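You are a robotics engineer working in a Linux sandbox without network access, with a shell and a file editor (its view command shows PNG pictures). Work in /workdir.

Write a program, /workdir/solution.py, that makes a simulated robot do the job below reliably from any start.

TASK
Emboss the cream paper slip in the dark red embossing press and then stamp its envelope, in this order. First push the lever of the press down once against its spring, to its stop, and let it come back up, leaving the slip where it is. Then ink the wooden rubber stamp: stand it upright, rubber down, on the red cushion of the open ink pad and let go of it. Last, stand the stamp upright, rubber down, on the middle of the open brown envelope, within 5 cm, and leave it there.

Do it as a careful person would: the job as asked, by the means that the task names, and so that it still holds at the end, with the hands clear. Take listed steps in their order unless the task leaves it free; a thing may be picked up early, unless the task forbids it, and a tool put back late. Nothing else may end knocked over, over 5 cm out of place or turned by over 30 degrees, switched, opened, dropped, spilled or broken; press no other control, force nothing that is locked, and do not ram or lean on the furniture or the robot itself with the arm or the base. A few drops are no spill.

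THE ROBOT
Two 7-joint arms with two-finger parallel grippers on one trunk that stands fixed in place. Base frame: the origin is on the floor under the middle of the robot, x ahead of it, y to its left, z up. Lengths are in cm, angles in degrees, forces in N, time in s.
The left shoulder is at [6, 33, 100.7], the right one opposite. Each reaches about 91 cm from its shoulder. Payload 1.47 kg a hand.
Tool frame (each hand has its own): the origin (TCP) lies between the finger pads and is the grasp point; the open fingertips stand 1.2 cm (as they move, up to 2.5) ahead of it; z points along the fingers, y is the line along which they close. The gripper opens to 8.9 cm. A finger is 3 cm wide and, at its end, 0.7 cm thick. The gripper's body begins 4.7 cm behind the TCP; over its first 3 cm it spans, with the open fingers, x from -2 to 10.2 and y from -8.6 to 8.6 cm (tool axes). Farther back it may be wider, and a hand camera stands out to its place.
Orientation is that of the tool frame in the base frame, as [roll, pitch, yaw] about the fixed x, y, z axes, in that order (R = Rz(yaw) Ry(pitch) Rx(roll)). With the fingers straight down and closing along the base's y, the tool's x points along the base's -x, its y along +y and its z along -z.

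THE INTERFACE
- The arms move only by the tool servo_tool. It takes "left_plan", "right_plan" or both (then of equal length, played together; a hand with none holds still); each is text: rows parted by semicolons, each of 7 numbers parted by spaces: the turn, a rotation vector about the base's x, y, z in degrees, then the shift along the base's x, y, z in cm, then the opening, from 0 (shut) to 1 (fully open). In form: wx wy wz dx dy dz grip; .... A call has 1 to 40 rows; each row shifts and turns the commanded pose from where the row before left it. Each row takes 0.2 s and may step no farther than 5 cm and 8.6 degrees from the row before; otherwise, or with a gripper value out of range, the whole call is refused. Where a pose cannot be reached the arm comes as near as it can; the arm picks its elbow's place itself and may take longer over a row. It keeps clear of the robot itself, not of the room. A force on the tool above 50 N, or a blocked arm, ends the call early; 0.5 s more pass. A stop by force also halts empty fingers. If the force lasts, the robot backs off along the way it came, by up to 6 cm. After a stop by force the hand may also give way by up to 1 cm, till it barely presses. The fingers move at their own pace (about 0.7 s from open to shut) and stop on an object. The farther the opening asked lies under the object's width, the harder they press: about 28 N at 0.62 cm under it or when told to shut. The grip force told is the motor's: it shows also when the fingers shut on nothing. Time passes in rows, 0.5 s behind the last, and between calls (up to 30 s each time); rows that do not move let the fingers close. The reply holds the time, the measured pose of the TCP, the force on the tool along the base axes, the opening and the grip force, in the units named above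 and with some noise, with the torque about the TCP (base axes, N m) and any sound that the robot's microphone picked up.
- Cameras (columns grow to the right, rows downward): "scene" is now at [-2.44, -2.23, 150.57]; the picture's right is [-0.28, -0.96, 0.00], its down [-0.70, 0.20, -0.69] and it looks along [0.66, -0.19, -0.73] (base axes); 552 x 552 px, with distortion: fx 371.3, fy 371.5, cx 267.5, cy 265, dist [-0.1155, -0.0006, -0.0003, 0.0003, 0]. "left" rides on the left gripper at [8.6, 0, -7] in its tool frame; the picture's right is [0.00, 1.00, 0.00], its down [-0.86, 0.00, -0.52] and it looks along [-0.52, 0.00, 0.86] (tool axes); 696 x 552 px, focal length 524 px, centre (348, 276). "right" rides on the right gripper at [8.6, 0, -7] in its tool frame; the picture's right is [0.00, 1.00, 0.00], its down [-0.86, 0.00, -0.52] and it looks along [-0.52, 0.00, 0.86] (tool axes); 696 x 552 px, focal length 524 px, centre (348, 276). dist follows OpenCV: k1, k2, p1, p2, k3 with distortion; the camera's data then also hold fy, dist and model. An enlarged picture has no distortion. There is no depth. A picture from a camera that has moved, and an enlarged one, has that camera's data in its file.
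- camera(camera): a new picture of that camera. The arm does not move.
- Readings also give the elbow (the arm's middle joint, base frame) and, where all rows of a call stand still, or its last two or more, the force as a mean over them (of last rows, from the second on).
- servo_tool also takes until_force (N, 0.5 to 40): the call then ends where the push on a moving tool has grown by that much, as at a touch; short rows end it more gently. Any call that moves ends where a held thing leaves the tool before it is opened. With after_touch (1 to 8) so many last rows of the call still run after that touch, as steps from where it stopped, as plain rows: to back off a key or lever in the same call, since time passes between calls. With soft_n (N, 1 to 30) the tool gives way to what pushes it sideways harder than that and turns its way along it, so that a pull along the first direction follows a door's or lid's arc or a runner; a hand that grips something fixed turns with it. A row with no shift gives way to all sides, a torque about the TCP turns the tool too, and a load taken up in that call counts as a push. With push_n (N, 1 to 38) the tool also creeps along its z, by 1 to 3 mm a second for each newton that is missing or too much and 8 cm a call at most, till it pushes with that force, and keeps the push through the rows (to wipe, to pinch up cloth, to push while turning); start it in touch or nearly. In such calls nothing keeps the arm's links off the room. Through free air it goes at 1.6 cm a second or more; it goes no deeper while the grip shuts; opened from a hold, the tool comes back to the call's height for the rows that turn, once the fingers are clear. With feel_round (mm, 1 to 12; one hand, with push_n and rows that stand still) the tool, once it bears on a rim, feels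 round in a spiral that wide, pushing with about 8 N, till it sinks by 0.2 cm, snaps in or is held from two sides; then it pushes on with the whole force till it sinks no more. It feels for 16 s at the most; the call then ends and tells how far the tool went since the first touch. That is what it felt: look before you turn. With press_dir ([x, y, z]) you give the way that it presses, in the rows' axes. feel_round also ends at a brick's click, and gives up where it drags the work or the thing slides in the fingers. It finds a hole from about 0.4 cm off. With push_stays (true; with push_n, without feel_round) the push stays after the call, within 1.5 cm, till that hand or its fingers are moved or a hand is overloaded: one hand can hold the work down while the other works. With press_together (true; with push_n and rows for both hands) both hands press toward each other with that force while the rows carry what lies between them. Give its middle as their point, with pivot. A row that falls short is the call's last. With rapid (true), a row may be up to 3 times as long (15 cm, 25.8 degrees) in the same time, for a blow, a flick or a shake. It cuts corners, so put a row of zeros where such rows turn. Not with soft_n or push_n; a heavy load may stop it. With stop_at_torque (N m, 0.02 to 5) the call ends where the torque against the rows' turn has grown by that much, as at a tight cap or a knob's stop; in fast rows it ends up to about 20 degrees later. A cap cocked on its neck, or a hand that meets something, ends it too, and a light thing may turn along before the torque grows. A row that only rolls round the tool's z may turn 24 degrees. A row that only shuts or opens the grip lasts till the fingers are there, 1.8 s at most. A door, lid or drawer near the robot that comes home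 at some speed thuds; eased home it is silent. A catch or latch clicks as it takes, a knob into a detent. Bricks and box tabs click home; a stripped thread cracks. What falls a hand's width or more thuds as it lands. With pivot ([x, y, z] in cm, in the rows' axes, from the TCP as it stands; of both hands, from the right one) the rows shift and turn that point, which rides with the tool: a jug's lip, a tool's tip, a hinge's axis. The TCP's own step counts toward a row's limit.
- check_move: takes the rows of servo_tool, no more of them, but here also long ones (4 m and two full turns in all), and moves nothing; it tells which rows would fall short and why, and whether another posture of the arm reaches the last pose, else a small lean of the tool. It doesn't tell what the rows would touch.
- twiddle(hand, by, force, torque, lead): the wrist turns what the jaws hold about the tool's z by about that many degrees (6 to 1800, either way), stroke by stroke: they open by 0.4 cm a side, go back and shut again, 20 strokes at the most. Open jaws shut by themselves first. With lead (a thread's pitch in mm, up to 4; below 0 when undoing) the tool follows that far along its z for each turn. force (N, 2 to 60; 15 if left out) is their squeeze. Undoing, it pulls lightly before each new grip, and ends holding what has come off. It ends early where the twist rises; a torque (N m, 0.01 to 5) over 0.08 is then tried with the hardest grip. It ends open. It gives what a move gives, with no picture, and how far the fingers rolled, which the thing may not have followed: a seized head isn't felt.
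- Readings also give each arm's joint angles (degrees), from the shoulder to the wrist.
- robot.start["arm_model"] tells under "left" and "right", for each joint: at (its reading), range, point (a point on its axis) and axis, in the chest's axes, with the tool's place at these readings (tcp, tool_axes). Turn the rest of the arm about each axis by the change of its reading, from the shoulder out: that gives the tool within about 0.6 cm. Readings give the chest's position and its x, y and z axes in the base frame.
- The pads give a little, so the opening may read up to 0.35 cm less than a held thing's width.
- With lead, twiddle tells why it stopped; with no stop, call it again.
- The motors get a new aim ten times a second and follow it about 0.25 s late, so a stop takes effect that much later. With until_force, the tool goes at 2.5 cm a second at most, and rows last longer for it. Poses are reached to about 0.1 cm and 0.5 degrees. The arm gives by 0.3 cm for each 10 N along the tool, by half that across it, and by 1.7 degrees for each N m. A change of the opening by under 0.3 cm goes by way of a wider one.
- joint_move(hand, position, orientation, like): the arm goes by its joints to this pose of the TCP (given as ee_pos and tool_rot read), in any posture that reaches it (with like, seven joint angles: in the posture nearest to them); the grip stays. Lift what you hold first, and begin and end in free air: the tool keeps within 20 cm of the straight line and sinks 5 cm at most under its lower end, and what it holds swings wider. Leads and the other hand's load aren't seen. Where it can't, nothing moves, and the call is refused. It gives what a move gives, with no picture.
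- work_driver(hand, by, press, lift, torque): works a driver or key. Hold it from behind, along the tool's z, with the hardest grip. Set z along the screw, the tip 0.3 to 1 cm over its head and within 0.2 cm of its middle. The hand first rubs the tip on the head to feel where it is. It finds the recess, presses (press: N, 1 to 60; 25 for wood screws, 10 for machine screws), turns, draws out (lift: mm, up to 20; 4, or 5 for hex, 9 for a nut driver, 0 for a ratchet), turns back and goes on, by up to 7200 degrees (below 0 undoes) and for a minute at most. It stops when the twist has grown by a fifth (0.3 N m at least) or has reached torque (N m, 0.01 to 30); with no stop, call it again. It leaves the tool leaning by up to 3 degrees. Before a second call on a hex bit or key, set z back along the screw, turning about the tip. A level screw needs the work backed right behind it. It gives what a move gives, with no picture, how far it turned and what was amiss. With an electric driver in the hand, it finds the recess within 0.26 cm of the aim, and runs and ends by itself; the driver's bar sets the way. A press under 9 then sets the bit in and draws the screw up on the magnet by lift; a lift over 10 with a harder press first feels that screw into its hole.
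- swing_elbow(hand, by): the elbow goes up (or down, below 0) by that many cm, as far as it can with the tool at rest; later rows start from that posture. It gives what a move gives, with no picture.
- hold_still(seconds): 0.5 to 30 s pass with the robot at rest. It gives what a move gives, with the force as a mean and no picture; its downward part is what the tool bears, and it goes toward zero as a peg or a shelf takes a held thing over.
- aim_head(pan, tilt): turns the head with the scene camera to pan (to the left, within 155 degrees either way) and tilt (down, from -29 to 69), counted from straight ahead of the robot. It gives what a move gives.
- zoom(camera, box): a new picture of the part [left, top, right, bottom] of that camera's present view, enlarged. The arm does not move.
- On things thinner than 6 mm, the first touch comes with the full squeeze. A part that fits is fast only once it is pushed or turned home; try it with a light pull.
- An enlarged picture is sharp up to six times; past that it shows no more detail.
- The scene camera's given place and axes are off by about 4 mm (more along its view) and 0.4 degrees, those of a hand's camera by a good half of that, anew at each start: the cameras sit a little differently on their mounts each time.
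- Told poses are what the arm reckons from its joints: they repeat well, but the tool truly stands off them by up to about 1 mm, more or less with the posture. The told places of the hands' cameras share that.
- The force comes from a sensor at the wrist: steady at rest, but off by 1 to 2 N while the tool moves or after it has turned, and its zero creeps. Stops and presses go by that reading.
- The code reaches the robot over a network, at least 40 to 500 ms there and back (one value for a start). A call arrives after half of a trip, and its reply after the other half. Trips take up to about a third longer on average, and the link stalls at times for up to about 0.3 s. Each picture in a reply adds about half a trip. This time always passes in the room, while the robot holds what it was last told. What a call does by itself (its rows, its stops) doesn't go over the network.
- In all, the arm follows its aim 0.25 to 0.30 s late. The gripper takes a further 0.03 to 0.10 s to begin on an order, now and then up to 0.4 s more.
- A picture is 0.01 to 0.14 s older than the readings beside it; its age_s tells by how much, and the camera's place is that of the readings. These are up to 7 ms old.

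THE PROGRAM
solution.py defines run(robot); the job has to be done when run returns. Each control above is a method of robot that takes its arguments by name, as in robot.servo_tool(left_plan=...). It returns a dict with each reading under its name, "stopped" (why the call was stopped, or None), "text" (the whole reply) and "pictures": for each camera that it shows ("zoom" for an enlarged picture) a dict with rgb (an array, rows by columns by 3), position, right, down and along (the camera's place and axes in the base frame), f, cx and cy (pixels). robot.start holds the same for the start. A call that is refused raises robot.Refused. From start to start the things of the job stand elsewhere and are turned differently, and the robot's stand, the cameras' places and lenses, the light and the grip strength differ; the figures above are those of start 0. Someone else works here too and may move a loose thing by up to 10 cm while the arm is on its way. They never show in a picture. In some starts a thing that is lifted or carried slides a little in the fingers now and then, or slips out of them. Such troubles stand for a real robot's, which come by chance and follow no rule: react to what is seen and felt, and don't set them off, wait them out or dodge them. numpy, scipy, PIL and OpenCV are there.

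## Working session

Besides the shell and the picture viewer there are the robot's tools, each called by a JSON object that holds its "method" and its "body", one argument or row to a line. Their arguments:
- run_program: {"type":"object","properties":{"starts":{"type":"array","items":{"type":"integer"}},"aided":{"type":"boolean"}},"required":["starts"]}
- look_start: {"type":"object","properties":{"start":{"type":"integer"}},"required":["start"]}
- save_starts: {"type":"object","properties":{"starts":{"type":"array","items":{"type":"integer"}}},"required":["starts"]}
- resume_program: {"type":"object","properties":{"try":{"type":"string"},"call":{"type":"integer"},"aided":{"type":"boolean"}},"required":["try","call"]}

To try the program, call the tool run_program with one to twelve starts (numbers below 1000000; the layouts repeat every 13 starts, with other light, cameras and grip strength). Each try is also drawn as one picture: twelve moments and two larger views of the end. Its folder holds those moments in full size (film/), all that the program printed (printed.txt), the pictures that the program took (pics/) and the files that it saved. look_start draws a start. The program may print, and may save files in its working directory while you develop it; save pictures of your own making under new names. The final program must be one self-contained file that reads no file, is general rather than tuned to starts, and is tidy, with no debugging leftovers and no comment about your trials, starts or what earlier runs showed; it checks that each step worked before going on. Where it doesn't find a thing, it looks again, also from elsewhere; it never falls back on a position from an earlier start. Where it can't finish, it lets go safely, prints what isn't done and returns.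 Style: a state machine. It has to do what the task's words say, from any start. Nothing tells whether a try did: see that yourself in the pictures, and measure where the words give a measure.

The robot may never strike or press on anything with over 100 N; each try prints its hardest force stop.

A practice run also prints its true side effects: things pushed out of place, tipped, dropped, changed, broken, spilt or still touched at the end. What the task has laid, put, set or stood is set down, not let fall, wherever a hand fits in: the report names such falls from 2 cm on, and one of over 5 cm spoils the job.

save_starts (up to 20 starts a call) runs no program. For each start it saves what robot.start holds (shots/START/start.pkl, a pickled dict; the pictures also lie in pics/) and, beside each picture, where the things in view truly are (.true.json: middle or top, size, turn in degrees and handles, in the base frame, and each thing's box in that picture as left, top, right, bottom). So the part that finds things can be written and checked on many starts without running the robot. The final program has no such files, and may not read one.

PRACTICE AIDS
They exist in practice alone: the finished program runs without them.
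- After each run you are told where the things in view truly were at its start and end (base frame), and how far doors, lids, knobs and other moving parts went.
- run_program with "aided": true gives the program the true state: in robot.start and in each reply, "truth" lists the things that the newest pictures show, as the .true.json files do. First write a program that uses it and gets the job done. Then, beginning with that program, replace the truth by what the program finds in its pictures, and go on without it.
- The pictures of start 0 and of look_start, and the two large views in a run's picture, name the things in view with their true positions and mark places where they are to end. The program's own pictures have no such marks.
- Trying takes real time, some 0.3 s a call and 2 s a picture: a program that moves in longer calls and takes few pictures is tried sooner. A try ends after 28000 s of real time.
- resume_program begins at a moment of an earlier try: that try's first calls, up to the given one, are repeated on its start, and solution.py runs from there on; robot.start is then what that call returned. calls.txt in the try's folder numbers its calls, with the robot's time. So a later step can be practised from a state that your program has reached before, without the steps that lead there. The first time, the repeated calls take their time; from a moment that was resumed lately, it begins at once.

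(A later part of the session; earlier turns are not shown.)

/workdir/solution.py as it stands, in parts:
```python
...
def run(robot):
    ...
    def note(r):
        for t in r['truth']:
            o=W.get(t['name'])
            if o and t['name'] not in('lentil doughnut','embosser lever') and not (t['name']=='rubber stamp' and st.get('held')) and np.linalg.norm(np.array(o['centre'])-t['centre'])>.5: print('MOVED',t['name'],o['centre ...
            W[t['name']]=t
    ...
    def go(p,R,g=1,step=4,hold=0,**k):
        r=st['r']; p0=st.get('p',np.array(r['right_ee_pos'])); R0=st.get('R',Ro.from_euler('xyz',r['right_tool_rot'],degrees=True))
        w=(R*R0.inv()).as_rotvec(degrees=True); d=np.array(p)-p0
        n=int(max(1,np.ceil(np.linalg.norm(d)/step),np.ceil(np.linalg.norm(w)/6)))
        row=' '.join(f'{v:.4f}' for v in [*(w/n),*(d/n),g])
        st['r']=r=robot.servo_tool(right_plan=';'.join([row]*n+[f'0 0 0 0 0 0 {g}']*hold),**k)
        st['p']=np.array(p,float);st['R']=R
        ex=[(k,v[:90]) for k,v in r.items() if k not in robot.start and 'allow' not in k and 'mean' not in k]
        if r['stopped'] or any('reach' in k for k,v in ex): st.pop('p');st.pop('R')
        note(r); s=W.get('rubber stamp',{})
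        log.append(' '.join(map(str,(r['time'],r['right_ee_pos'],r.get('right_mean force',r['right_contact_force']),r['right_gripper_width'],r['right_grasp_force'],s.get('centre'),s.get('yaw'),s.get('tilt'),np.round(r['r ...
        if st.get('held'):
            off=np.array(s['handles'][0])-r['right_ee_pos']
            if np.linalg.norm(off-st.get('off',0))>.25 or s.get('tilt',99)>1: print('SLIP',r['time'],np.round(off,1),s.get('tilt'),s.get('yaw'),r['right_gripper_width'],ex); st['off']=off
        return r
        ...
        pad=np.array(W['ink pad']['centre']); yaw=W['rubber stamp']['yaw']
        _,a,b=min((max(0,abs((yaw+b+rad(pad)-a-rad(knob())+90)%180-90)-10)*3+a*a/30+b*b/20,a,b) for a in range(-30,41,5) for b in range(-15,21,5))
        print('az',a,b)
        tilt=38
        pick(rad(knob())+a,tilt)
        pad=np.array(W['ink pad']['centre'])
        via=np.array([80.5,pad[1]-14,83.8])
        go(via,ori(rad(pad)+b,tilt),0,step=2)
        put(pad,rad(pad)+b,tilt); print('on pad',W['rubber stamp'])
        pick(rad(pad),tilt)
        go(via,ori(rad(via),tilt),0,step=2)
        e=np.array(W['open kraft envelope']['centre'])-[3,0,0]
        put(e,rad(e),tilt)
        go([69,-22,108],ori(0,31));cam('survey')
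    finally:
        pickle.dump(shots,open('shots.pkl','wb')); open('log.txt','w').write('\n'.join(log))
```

{"method": "run_program", "body": {
  "starts": [1,2,3,4,5,6],
  "aided": true
}}

```text
start 1: the program ran to its end; ended at 85 s after 54 calls; force stops 0; side effects: none; picture: runs/006_start1/film.png
truly, at the start (base frame, cm): embosser lever middle [64.9, -10.0, 84.6], turned to -24.0 degrees (shut -24.0, open 1.0); rubber stamp middle [77.0, -21.1, 78.9], turned -157.0 degrees; ink pad middle [84.0, -4.0, 75.6], turned 180.0 degrees; open kraft envelope middle [83.8, -34.0, 75.0], turned 180.0 degrees; right tape on the garden painting middle [55.2, -29.6, 75.0], turned -91.0 degrees; lentil doughnut middle [64.0, 6.4, 76.7]; garden painting middle [60.7, -29.7, 75.0], turned 180.0 degrees; top tape on the garden painting middle [59.0, -37.8, 75.1], turned 179.0 degrees; right tape on the yellow painting middle [55.4, -44.6, 75.0], turned -90.0 degrees; chutney cup middle [66.9, 11.3, 77.1], turned 180.0 degrees; bottom tape on the garden painting middle [61.7, -21.5, 75.1], turned 178.0 degrees; steel bowl middle [66.5, 8.3, 76.6], turned 180.0 degrees
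truly, at the end (base frame, cm): embosser lever middle [64.9, -10.0, 84.6], turned to -24.0 degrees (shut -24.0, open 1.0); rubber stamp middle [80.9, -34.1, 79.0], turned 168.0 degrees; ink pad middle [84.0, -4.1, 75.6], turned 180.0 degrees; open kraft envelope middle [83.9, -34.0, 75.0], turned 180.0 degrees; striped paper straw middle [90.5, -25.5, 85.2], turned -180.0 degrees; bottom tape on the garden painting middle [61.7, -21.5, 75.1], turned 178.0 degrees; flared glass middle [90.3, -24.1, 82.4], turned 180.0 degrees; left tape on the garden painting middle [66.2, -30.3, 75.0], turned -90.0 degrees; cream paper scrap middle [64.2, -10.0, 76.2], turned 180.0 degrees; card embosser middle [65.0, -10.0, 77.5], turned -90.0 degrees; garden painting middle [60.7, -29.7, 75.0], turned 180.0 degrees; right tape on the garden painting middle [55.2, -29.6, 75.0], turned -91.0 degrees; ink pad lid middle [84.0, -11.3, 75.3], turned to 180.0 degrees (shut 0.0, open 180.0); top tape on the garden painting middle [59.0, -37.8, 75.1], turned 179.0 degrees; left tape on the yellow painting middle [66.2, -44.5, 75.0], turned -90.0 degrees; size seven round brush middle [68.3, 1.3, 75.3], turned 8.0 degrees
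truly, parts that move: embosser lever turns from -24 (shut) to 1 (open) degrees: -24 at the start, -24 to -0.4 on the way, -24 at the end; ink pad lid turns from 0 (shut) to 180 (open) degrees: 180 at the start, 180 to 180 on the way, 180 at the end
az 15 -10
SLIP 46.0 [ 0.1 -0.2 -0. ] 2 -171.0 3.03 []
on pad {'name': 'rubber stamp', 'centre': [84.1, -4.0, 80.0], 'size': [6.2, 3.2, 7.8], 'yaw': -171.0, 'tilt': 0, 'foot_top_z': [76.1, 83.9], 'handles': [[84.1, -4.0, 82.2]]}
MOVED class card [97.5, -25.8, 75.0] -179.0 -> [98.2, -44.5, 75.0] 167.0 0 at 72.1 [80.72, -33.95, 83.79]
MOVED class card [98.2, -44.5, 75.0] 167.0 -> [97.5, -25.8, 75.0] -179.0 0 at 72.1 [80.72, -33.95, 83.79]
MOVED class card [97.5, -25.8, 75.0] -179.0 -> [98.2, -44.5, 75.0] 167.0 0 at 72.1 [80.72, -33.95, 83.79]
MOVED class card [98.2, -44.5, 75.0] 167.0 -> [97.5, -25.8, 75.0] -179.0 0 at 76.7 [80.85, -34.07, 81.14]
MOVED class card [97.5, -25.8, 75.0] -179.0 -> [98.2, -44.5, 75.0] 167.0 0 at 76.7 [80.85, -34.07, 81.14]
MOVED class card [98.2, -44.5, 75.0] 167.0 -> [97.5, -25.8, 75.0] -179.0 0 at 78.3 [80.75, -34.06, 81.13]
MOVED class card [97.5, -25.8, 75.0] -179.0 -> [98.2, -44.5, 75.0] 167.0 0 at 78.3 [80.75, -34.06, 81.13]

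start 2: the program ran to its end; ended at 85 s after 54 calls; force stops 0; side effects: none; picture: runs/006_start2/film.png
truly, at the start (base frame, cm): embosser lever middle [64.9, -15.0, 84.6], turned to -24.0 degrees (shut -24.0, open 1.0); rubber stamp middle [70.3, -40.2, 78.9], turned -101.0 degrees; ink pad middle [84.0, -9.0, 75.6], turned 180.0 degrees; open kraft envelope middle [83.8, -39.0, 75.0], turned 180.0 degrees; right tape on the garden painting middle [55.2, -34.6, 75.0], turned -91.0 degrees; right tape on the yellow painting middle [55.4, -49.6, 75.0], turned -90.0 degrees; top tape on the garden painting middle [59.0, -42.8, 75.1], turned 179.0 degrees; garden painting middle [60.7, -34.7, 75.0], turned 180.0 degrees; lentil doughnut middle [64.0, 1.4, 76.7]; yellow painting middle [60.8, -49.2, 75.0], turned 180.0 degrees; chutney cup middle [66.9, 6.3, 77.1], turned 180.0 degrees; steel bowl middle [66.5, 3.3, 76.6], turned 180.0 degrees; bottom tape on the garden painting middle [61.7, -26.5, 75.1], turned 178.0 degrees; lentil doughnut middle [69.1, 1.6, 76.6]; top tape on the yellow painting middle [60.6, -53.9, 75.1], turned -179.0 degrees; size double zero fine brush middle [66.7, -3.0, 75.2], turned -173.0 degrees
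truly, at the end (base frame, cm): embosser lever middle [64.9, -15.0, 84.6], turned to -24.0 degrees (shut -24.0, open 1.0); rubber stamp middle [80.8, -39.1, 79.0], turned -50.0 degrees; ink pad middle [84.1, -9.1, 75.6], turned 180.0 degrees; open kraft envelope middle [83.9, -39.0, 75.0], turned 180.0 degrees; striped paper straw middle [90.5, -30.5, 85.2], turned -180.0 degrees; cream paper scrap middle [64.2, -15.0, 76.2], turned 180.0 degrees; card embosser middle [65.0, -15.0, 77.5], turned -90.0 degrees; bottom tape on the garden painting middle [61.7, -26.5, 75.1], turned 178.0 degrees; flared glass middle [90.3, -29.1, 82.4], turned 180.0 degrees; left tape on the garden painting middle [66.2, -35.3, 75.0], turned -90.0 degrees; garden painting middle [60.7, -34.7, 75.0], turned 180.0 degrees; ink pad lid middle [84.1, -16.3, 75.3], turned to 180.0 degrees (shut 0.0, open 180.0); size seven round brush middle [68.3, -3.7, 75.3], turned 8.0 degrees; right tape on the garden painting middle [55.2, -34.6, 75.0], turned -91.0 degrees; size double zero fine brush middle [66.7, -3.0, 75.2], turned -173.0 degrees; magenta pencil middle [74.0, 1.7, 78.0], turned 7.0 degrees
truly, parts that move: embosser lever turns from -24 (shut) to 1 (open) degrees: -24 at the start, -24 to -0.4 on the way, -24 at the end; ink pad lid turns from 0 (shut) to 180 (open) degrees: 180 at the start, 180 to 180 on the way, 180 at the end
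az -30 20
on pad {'name': 'rubber stamp', 'centre': [84.0, -9.0, 80.0], 'size': [6.2, 3.2, 7.8], 'yaw': -28.0, 'tilt': 0, 'foot_top_z': [76.1, 83.9], 'handles': [[84.0, -9.0, 82.2]]}
MOVED class card [98.2, -49.5, 75.0] 167.0 -> [97.5, -30.8, 75.0] -179.0 0 at 71.7 [80.7, -39.12, 83.78]
MOVED class card [97.5, -30.8, 75.0] -179.0 -> [98.2, -49.5, 75.0] 167.0 0 at 71.7 [80.7, -39.12, 83.78]
MOVED class card [98.2, -49.5, 75.0] 167.0 -> [97.5, -30.8, 75.0] -179.0 0 at 76.1 [80.72, -39.06, 81.06]
MOVED class card [97.5, -30.8, 75.0] -179.0 -> [98.2, -49.5, 75.0] 167.0 0 at 76.1 [80.72, -39.06, 81.06]
MOVED class card [98.2, -49.5, 75.0] 167.0 -> [97.5, -30.8, 75.0] -179.0 0 at 77.6 [80.72, -39.06, 81.06]
MOVED class card [97.5, -30.8, 75.0] -179.0 -> [98.2, -49.5, 75.0] 167.0 0 at 77.6 [80.72, -39.06, 81.06]

start 3: the program ran to its end; ended at 72 s after 54 calls; force stops 0; side effects: none; picture: runs/006_start3/film.png
truly, at the start (base frame, cm): embosser lever middle [64.9, -10.0, 84.6], turned to -24.0 degrees (shut -24.0, open 1.0); rubber stamp middle [72.0, -27.1, 78.9], turned 85.0 degrees; ink pad middle [84.0, -4.0, 75.6], turned 180.0 degrees; open kraft envelope middle [83.8, -34.0, 75.0], turned 180.0 degrees
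truly, at the end (base frame, cm): embosser lever middle [64.9, -10.0, 84.6], turned to -24.0 degrees (shut -24.0, open 1.0); rubber stamp middle [80.9, -34.0, 79.0], turned 129.0 degrees; ink pad middle [84.0, -4.0, 75.6], turned 180.0 degrees; open kraft envelope middle [83.9, -34.0, 75.0], turned 180.0 degrees; striped paper straw middle [90.5, -25.5, 85.2], turned -180.0 degrees; bottom tape on the garden painting middle [61.7, -21.5, 75.1], turned 178.0 degrees; flared glass middle [90.3, -24.1, 82.4], turned 180.0 degrees; left tape on the garden painting middle [66.2, -30.3, 75.0], turned -90.0 degrees; cream paper scrap middle [64.2, -10.0, 76.2], turned 180.0 degrees; card embosser middle [65.0, -10.0, 77.5], turned -90.0 degrees; garden painting middle [60.7, -29.7, 75.0], turned 180.0 degrees; right tape on the garden painting middle [55.2, -29.6, 75.0], turned -91.0 degrees; ink pad lid middle [84.0, -11.2, 75.3], turned to 180.0 degrees (shut 0.0, open 180.0); top tape on the garden painting middle [59.0, -37.8, 75.1], turned 179.0 degrees; left tape on the yellow painting middle [66.2, -44.5, 75.0], turned -90.0 degrees; size seven round brush middle [68.3, 1.3, 75.3], turned 8.0 degrees
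truly, parts that move: embosser lever turns from -24 (shut) to 1 (open) degrees: -24 at the start, -24 to -0.4 on the way, -24 at the end; ink pad lid turns from 0 (shut) to 180 (open) degrees: 180 at the start, 180 to 180 on the way, 180 at the end
az -30 20
on pad {'name': 'rubber stamp', 'centre': [84.1, -4.0, 80.0], 'size': [6.2, 3.2, 7.8], 'yaw': 150.0, 'tilt': 0, 'foot_top_z': [76.1, 83.9], 'handles': [[84.1, -4.0, 82.2]]}
MOVED class card [97.5, -25.8, 75.0] -179.0 -> [98.2, -44.5, 75.0] 167.0 0 at 61.9 [80.65, -34.02, 83.78]
MOVED class card [98.2, -44.5, 75.0] 167.0 -> [97.5, -25.8, 75.0] -179.0 0 at 61.9 [80.65, -34.02, 83.78]
MOVED class card [97.5, -25.8, 75.0] -179.0 -> [98.2, -44.5, 75.0] 167.0 0 at 61.9 [80.65, -34.02, 83.78]
MOVED class card [98.2, -44.5, 75.0] 167.0 -> [97.5, -25.8, 75.0] -179.0 0 at 66.0 [80.79, -34.04, 81.13]
MOVED class card [97.5, -25.8, 75.0] -179.0 -> [98.2, -44.5, 75.0] 167.0 0 at 66.0 [80.79, -34.04, 81.13]
MOVED class card [98.2, -44.5, 75.0] 167.0 -> [97.5, -25.8, 75.0] -179.0 0 at 67.4 [80.7, -34.01, 81.12]
MOVED class card [97.5, -25.8, 75.0] -179.0 -> [98.2, -44.5, 75.0] 167.0 0 at 67.4 [80.7, -34.01, 81.12]

start 4: the program ran to its end; ended at 103 s after 54 calls; force stops 0; side effects: none; picture: runs/006_start4/film.png
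truly, at the start (base frame, cm): embosser lever middle [64.9, -10.0, 84.6], turned to -24.0 degrees (shut -24.0, open 1.0); rubber stamp middle [70.6, -30.8, 78.9], turned 52.0 degrees; ink pad middle [84.0, -4.0, 75.6], turned -180.0 degrees; open kraft envelope middle [83.9, -34.0, 75.0], turned 180.0 degrees; right tape on the yellow painting middle [55.4, -44.5, 75.0], turned -90.0 degrees; right tape on the garden painting middle [55.3, -29.6, 75.0], turned -90.0 degrees; top tape on the garden painting middle [59.1, -37.8, 75.1], turned 179.0 degrees; yellow painting middle [60.8, -44.2, 75.0], turned 180.0 degrees; garden painting middle [60.7, -29.7, 75.0], turned 180.0 degrees; top tape on the yellow painting middle [60.7, -48.9, 75.1], turned -179.0 degrees; size six round brush middle [62.3, -49.5, 75.4], turned -177.0 degrees; bottom tape on the garden painting middle [61.7, -21.5, 75.1], turned 178.0 degrees; left tape on the garden painting middle [66.2, -30.3, 75.0], turned -90.0 degrees; left tape on the yellow painting middle [66.2, -44.5, 75.0], turned -90.0 degrees; lentil doughnut middle [64.0, 6.4, 76.7]; chutney cup middle [66.9, 11.4, 77.1], turned 180.0 degrees
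truly, at the end (base frame, cm): embosser lever middle [64.9, -10.0, 84.6], turned to -24.0 degrees (shut -24.0, open 1.0); rubber stamp middle [80.9, -34.0, 79.0], turned -6.0 degrees; ink pad middle [84.0, -4.0, 75.6], turned 180.0 degrees; open kraft envelope middle [83.8, -33.9, 75.0], turned -180.0 degrees; striped paper straw middle [90.5, -25.5, 85.2], turned -180.0 degrees; bottom tape on the garden painting middle [61.7, -21.5, 75.1], turned 178.0 degrees; flared glass middle [90.3, -24.0, 82.4], turned 180.0 degrees; left tape on the garden painting middle [66.2, -30.3, 75.0], turned -90.0 degrees; cream paper scrap middle [64.2, -10.0, 76.2], turned 180.0 degrees; card embosser middle [65.0, -10.0, 77.5], turned -90.0 degrees; garden painting middle [60.7, -29.7, 75.0], turned 180.0 degrees; right tape on the garden painting middle [55.3, -29.6, 75.0], turned -90.0 degrees; ink pad lid middle [84.0, -11.2, 75.3], turned to 180.0 degrees (shut 0.0, open 180.0); top tape on the garden painting middle [59.1, -37.8, 75.1], turned 179.0 degrees; left tape on the yellow painting middle [66.2, -44.5, 75.0], turned -90.0 degrees; size seven round brush middle [68.3, 1.3, 75.3], turned 8.0 degrees
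truly, parts that move: embosser lever turns from -24 (shut) to 1 (open) degrees: -24 at the start, -24 to -0.4 on the way, -24 at the end; ink pad lid turns from 0 (shut) to 180 (open) degrees: 180 at the start, 180 to 180 on the way, 180 at the end
az 40 -15
on pad {'name': 'rubber stamp', 'centre': [84.0, -3.9, 80.0], 'size': [6.2, 3.2, 7.8], 'yaw': 16.0, 'tilt': 0, 'foot_top_z': [76.1, 83.9], 'handles': [[84.0, -3.9, 82.2]]}
SLIP 84.4 [-0.1  0.   0.1] 2 6.0 3.02 []
MOVED class card [97.5, -25.7, 75.0] -179.0 -> [98.2, -44.5, 75.0] 167.0 0 at 87.4 [80.8, -33.97, 83.83]
MOVED class card [98.2, -44.5, 75.0] 167.0 -> [97.5, -25.7, 75.0] -179.0 0 at 87.4 [80.8, -33.97, 83.83]
MOVED class card [97.5, -25.7, 75.0] -179.0 -> [98.2, -44.5, 75.0] 167.0 0 at 87.4 [80.8, -33.97, 83.83]
MOVED class card [98.2, -44.5, 75.0] 167.0 -> [97.5, -25.7, 75.0] -179.0 0 at 92.6 [80.89, -34.06, 81.18]
MOVED class card [97.5, -25.7, 75.0] -179.0 -> [98.2, -44.5, 75.0] 167.0 0 at 92.6 [80.89, -34.06, 81.18]
MOVED class card [98.2, -44.5, 75.0] 167.0 -> [97.5, -25.7, 75.0] -179.0 0 at 93.8 [80.83, -34.02, 81.14]
MOVED class card [97.5, -25.7, 75.0] -179.0 -> [98.2, -44.5, 75.0] 167.0 0 at 93.8 [80.83, -34.02, 81.14]

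start 5: the program ran to its end; ended at 79 s after 54 calls; force stops 0; side effects: none; picture: runs/006_start5/film.png
truly, at the start (base frame, cm): embosser lever middle [64.9, -15.0, 84.6], turned to -24.0 degrees (shut -24.0, open 1.0); rubber stamp middle [71.8, -39.1, 78.9], turned 78.0 degrees; ink pad middle [84.0, -9.0, 75.6], turned 180.0 degrees; open kraft envelope middle [83.8, -39.0, 75.0], turned 180.0 degrees
truly, at the end (base frame, cm): embosser lever middle [64.9, -15.0, 84.6], turned to -24.0 degrees (shut -24.0, open 1.0); rubber stamp middle [80.6, -39.4, 79.0], turned 129.0 degrees; ink pad middle [84.0, -9.0, 75.6], turned 180.0 degrees; open kraft envelope middle [83.7, -38.9, 75.0], turned 180.0 degrees; striped paper straw middle [90.5, -30.5, 85.2], turned -180.0 degrees; cream paper scrap middle [64.2, -15.0, 76.2], turned 180.0 degrees; card embosser middle [65.0, -15.0, 77.5], turned -90.0 degrees; bottom tape on the garden painting middle [61.7, -26.5, 75.1], turned 178.0 degrees; flared glass middle [90.3, -29.1, 82.4], turned 180.0 degrees; left tape on the garden painting middle [66.2, -35.3, 75.0], turned -90.0 degrees; garden painting middle [60.7, -34.7, 75.0], turned 180.0 degrees; ink pad lid middle [84.0, -16.2, 75.3], turned to 180.0 degrees (shut 0.0, open 180.0); size seven round brush middle [68.3, -3.7, 75.3], turned 8.0 degrees; size double zero fine brush middle [66.7, -3.0, 75.2], turned -173.0 degrees; right tape on the garden painting middle [55.2, -34.6, 75.0], turned -91.0 degrees; magenta pencil middle [74.0, 1.7, 78.0], turned 7.0 degrees
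truly, parts that move: embosser lever turns from -24 (shut) to 1 (open) degrees: -24 at the start, -24 to -0.3 on the way, -24 at the end; ink pad lid turns from 0 (shut) to 180 (open) degrees: 180 at the start, 180 to 180 on the way, 180 at the end
az -30 20
SLIP 43.0 [ 0.1  0.1 -0. ] 5 151.0 3.03 []
SLIP 45.4 [ 0.1  0.2 -0.1] 9 152.0 3.03 []
SLIP 48.5 [ 0.1  0.1 -0. ] 9 152.0 3.03 [('stopped in row 10 (right hand)', 'the force on the tool changed by as much as was asked; the commanded pose now lies on the ')]
SLIP 50.0 [ 0.8 -0.7 -0.5] 0 152.0 6.66 []
on pad {'name': 'rubber stamp', 'centre': [84.7, -9.7, 80.0], 'size': [6.2, 3.2, 7.8], 'yaw': 152.0, 'tilt': 0, 'foot_top_z': [76.1, 83.9], 'handles': [[84.7, -9.7, 82.2]]}
SLIP 64.7 [-0.   0.1  0.1] 5 143.0 3.03 []
MOVED class card [97.5, -30.8, 75.0] -179.0 -> [98.2, -49.5, 75.0] 167.0 0 at 67.4 [80.73, -39.09, 83.75]
SLIP 67.4 [-0.1  0.1  0. ] 5 130.0 3.03 []
MOVED class card [98.2, -49.5, 75.0] 167.0 -> [97.5, -30.8, 75.0] -179.0 0 at 67.4 [80.73, -39.09, 83.75]
MOVED class card [97.5, -30.8, 75.0] -179.0 -> [98.2, -49.5, 75.0] 167.0 0 at 67.4 [80.73, -39.09, 83.75]
MOVED class card [98.2, -49.5, 75.0] 167.0 -> [97.5, -30.8, 75.0] -179.0 0 at 71.7 [80.79, -39.02, 81.33]
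MOVED class card [97.5, -30.8, 75.0] -179.0 -> [98.2, -49.5, 75.0] 167.0 0 at 71.7 [80.79, -39.02, 81.33]
SLIP 71.7 [-0.1  0.1  0.1] 5 130.0 3.03 [('stopped in row 16 (right hand)', 'the force on the tool changed by as much as was asked; the commanded pose now lies on the ')]
MOVED class card [98.2, -49.5, 75.0] 167.0 -> [97.5, -30.8, 75.0] -179.0 0 at 73.3 [80.8, -39.01, 81.34]
MOVED class card [97.5, -30.8, 75.0] -179.0 -> [98.2, -49.5, 75.0] 167.0 0 at 73.3 [80.8, -39.01, 81.34]
SLIP 73.3 [-0.2 -0.4 -0.1] 0 129.0 6.73 []

start 6: the program ran to its end; ended at 73 s after 54 calls; force stops 0; side effects: none; picture: runs/006_start6/film.png
truly, at the start (base frame, cm): embosser lever middle [64.9, -10.0, 84.6], turned to -24.0 degrees (shut -24.0, open 1.0); rubber stamp middle [81.2, -18.6, 78.9], turned -100.0 degrees; ink pad middle [84.0, -4.0, 75.6], turned 180.0 degrees; open kraft envelope middle [83.8, -34.0, 75.0], turned 180.0 degrees; right tape on the garden painting middle [55.2, -29.6, 75.0], turned -91.0 degrees; right tape on the yellow painting middle [55.4, -44.6, 75.0], turned -90.0 degrees; garden painting middle [60.7, -29.7, 75.0], turned 180.0 degrees; top tape on the garden painting middle [59.0, -37.8, 75.1], turned 179.0 degrees; bottom tape on the garden painting middle [61.7, -21.5, 75.1], turned 178.0 degrees
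truly, at the end (base frame, cm): embosser lever middle [64.9, -10.0, 84.6], turned to -24.0 degrees (shut -24.0, open 1.0); rubber stamp middle [80.8, -34.6, 79.0], turned -168.0 degrees; ink pad middle [84.0, -4.0, 75.6], turned -180.0 degrees; open kraft envelope middle [83.9, -34.0, 75.0], turned 180.0 degrees; striped paper straw middle [90.5, -25.5, 85.2], turned -180.0 degrees; bottom tape on the garden painting middle [61.7, -21.5, 75.1], turned 178.0 degrees; flared glass middle [90.3, -24.1, 82.4], turned 180.0 degrees; left tape on the garden painting middle [66.2, -30.3, 75.0], turned -90.0 degrees; cream paper scrap middle [64.2, -10.0, 76.2], turned 180.0 degrees; card embosser middle [65.0, -10.0, 77.5], turned -90.0 degrees; garden painting middle [60.7, -29.7, 75.0], turned 180.0 degrees; right tape on the garden painting middle [55.2, -29.6, 75.0], turned -91.0 degrees; ink pad lid middle [84.0, -11.2, 75.3], turned to 180.0 degrees (shut 0.0, open 180.0); top tape on the garden painting middle [59.0, -37.8, 75.1], turned 179.0 degrees; left tape on the yellow painting middle [66.2, -44.5, 75.0], turned -90.0 degrees; size seven round brush middle [68.3, 1.3, 75.3], turned 8.0 degrees
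truly, parts that move: embosser lever turns from -24 (shut) to 1 (open) degrees: -24 at the start, -24 to -0.4 on the way, -24 at the end; ink pad lid turns from 0 (shut) to 180 (open) degrees: 180 at the start, 180 to 180 on the way, 180 at the end
az 40 -15
on pad {'name': 'rubber stamp', 'centre': [84.0, -3.9, 80.0], 'size': [6.2, 3.2, 7.8], 'yaw': -145.0, 'tilt': 0, 'foot_top_z': [76.1, 83.9], 'handles': [[84.0, -3.9, 82.2]]}
SLIP 61.1 [-0.   0.  -0.5] 3 -156.0 3.09 []
SLIP 63.7 [-0.1  0.  -0.6] 6 -168.0 3.03 []
MOVED class card [98.2, -44.5, 75.0] 167.0 -> [97.5, -25.8, 75.0] -179.0 0 at 63.7 [80.78, -34.0, 83.79]
MOVED class card [97.5, -25.8, 75.0] -179.0 -> [98.2, -44.5, 75.0] 167.0 0 at 63.7 [80.78, -34.0, 83.79]
MOVED class card [98.2, -44.5, 75.0] 167.0 -> [97.5, -25.8, 75.0] -179.0 0 at 67.0 [80.81, -34.03, 81.83]
MOVED class card [97.5, -25.8, 75.0] -179.0 -> [98.2, -44.5, 75.0] 167.0 0 at 67.0 [80.81, -34.03, 81.83]
SLIP 67.0 [-0.1  0.  -0.5] 6 -168.0 3.03 [('stopped in row 13 (right hand)', 'the force on the tool changed by as much as was asked; the commanded pose now lies on the ')]
MOVED class card [98.2, -44.5, 75.0] 167.0 -> [97.5, -25.8, 75.0] -179.0 0 at 67.8 [80.8, -34.02, 81.8]
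MOVED class card [97.5, -25.8, 75.0] -179.0 -> [98.2, -44.5, 75.0] 167.0 0 at 67.8 [80.8, -34.02, 81.8]
SLIP 67.8 [ 0.  -0.6 -0.6] 0 -168.0 6.69 []
```

```bash
cd /workdir; sed -i "s/('lentil doughnut','embosser lever')/('lentil doughnut','embosser lever','class card')/; s/; print('on pad',W\['rubber stamp'\])//; s/or s.get('tilt',99)>1: print('SLIP',r\['time'\],np.round(off,1),s.get('tilt'),s.get('yaw'),r\['right_gripper_width'\],ex); st\['off'\]=off/or abs(s.get('tilt',99)-st.get('tl',0))>1: print('SLIP',r['time'],np.round(off,1),s.get('tilt'),s.get('yaw'),r['right_gripper_width'],ex); st['off']=off; st['tl']=s.get('tilt',99)/" solution.py; grep -c "st\['tl'\]" solution.py; cut -c1-170 runs/006_start6/log.txt | sed -n 9,30p
```

```text
1
29.1 [76.2, -19.49, 96.32] [1.9, -0.5, -0.1] 8.88 0.0 [81.2, -18.6, 78.9] -100.0 0 [ 3 28  9 95 -9 22  6] []
32.0 [77.24, -23.32, 90.96] [2.0, -0.2, 0.4] 8.88 0.1 [81.2, -18.6, 78.9] -100.0 0 [-30  45  42  87   3  32 -56] []
33.5 [79.6, -20.39, 85.24] [1.9, -0.1, 0.6] 6.69 0.0 [81.2, -18.6, 78.9] -100.0 0 [-22  54  38  80   0  28 -55] []
36.0 [81.18, -18.53, 81.17] [1.9, -0.2, 0.5] 6.69 0.1 [81.2, -18.6, 78.9] -100.0 0 [-17  61  36  73  -1  27 -54] []
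37.9 [81.16, -18.56, 81.13] [1.98, -0.25, 0.54] 3.09 27.9 [81.2, -18.6, 78.9] -100.0 0 [-17  61  36  73  -1  27 -55] []
39.1 [81.12, -18.53, 83.79] [2.1, -0.3, -0.3] 3.09 27.4 [81.1, -18.5, 81.5] -100.0 0 [-18  58  36  74  -1  29 -54] []
41.5 [80.42, -17.89, 83.87] [2.0, -0.6, -0.3] 3.09 27.9 [80.4, -17.9, 81.6] -145.0 0 [20 47 -9 88  4  8  6] []
43.9 [83.92, -3.9, 83.89] [1.9, -0.9, -0.8] 3.09 27.5 [83.9, -3.9, 81.6] -145.0 0 [ 31  66 -17  54   3  25  21] []
46.9 [83.95, -3.89, 82.31] [0.1, -0.1, 0.5] 3.09 27.4 [84.0, -3.9, 80.1] -145.0 0 [ 31  67 -17  54   3  24  21] [('stopped in row 11 (right hand)', 'the force on the tool
47.7 [83.96, -3.9, 82.3] [0.1, -0.1, 0.0] 6.63 0.1 [84.0, -3.9, 80.0] -145.0 0 [ 30  67 -17  53   3  25  21] []
49.3 [81.46, -4.25, 86.42] [0.1, -0.1, -0.6] 6.63 0.2 [84.0, -3.9, 80.0] -145.0 0 [ 34  56 -18  67   3  23  21] []
50.4 [77.82, -4.49, 92.18] [-0.2, 0.2, 0.2] 8.88 0.0 [84.0, -3.9, 80.0] -145.0 0 [ 38  44 -20  80   1  22  21] []
52.5 [78.25, -6.06, 92.06] [0.1, 0.0, 0.0] 8.88 0.1 [84.0, -3.9, 80.0] -145.0 0 [23 41 -3 83  4 19 -3] []
54.0 [81.71, -4.74, 86.32] [0.5, 0.0, 0.6] 6.69 0.1 [84.0, -3.9, 80.0] -145.0 0 [23 54 -3 69  4 19 -2] []
55.8 [84.04, -3.92, 82.17] [0.0, 0.0, 0.5] 6.69 0.0 [84.0, -3.9, 80.0] -145.0 0 [22 66 -3 56  4 21 -2] []
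57.6 [84.01, -3.92, 82.12] [0.08, -0.02, 0.22] 3.03 28.0 [84.0, -3.9, 80.0] -145.0 0 [22 65 -3 56  4 21 -2] []
58.6 [84.0, -3.93, 83.73] [0.1, 0.1, -0.5] 3.03 27.9 [84.0, -3.9, 81.7] -145.0 0 [22 64 -3 56  4 22 -2] []
61.1 [80.42, -18.04, 83.76] [0.1, -0.2, -0.5] 3.09 28.1 [80.4, -18.2, 81.1] -156.0 3 [14 47 -2 88  6  8 -5] []
63.7 [80.78, -34.0, 83.79] [0.3, -0.2, -0.5] 3.03 27.9 [80.7, -34.2, 81.1] -168.0 6 [ 2 45 -3 91  8  6 -7] []
67.0 [80.81, -34.03, 81.83] [0.1, -0.4, 0.6] 3.03 27.8 [80.7, -34.2, 79.1] -168.0 6 [ 2 47 -2 91  9  4 -7] [('stopped in row 13 (right hand)', 'the force on the tool chan
67.8 [80.8, -34.02, 81.8] [0.0, -0.3, 0.2] 6.69 0.1 [80.8, -34.6, 79.0] -168.0 0 [ 2 47 -2 91  9  4 -7] []
69.4 [78.28, -33.95, 85.92] [0.0, -0.1, -0.4] 6.69 0.1 [80.8, -34.6, 79.0] -168.0 0 [ 2 38 -3 99  8  5 -7] []
```

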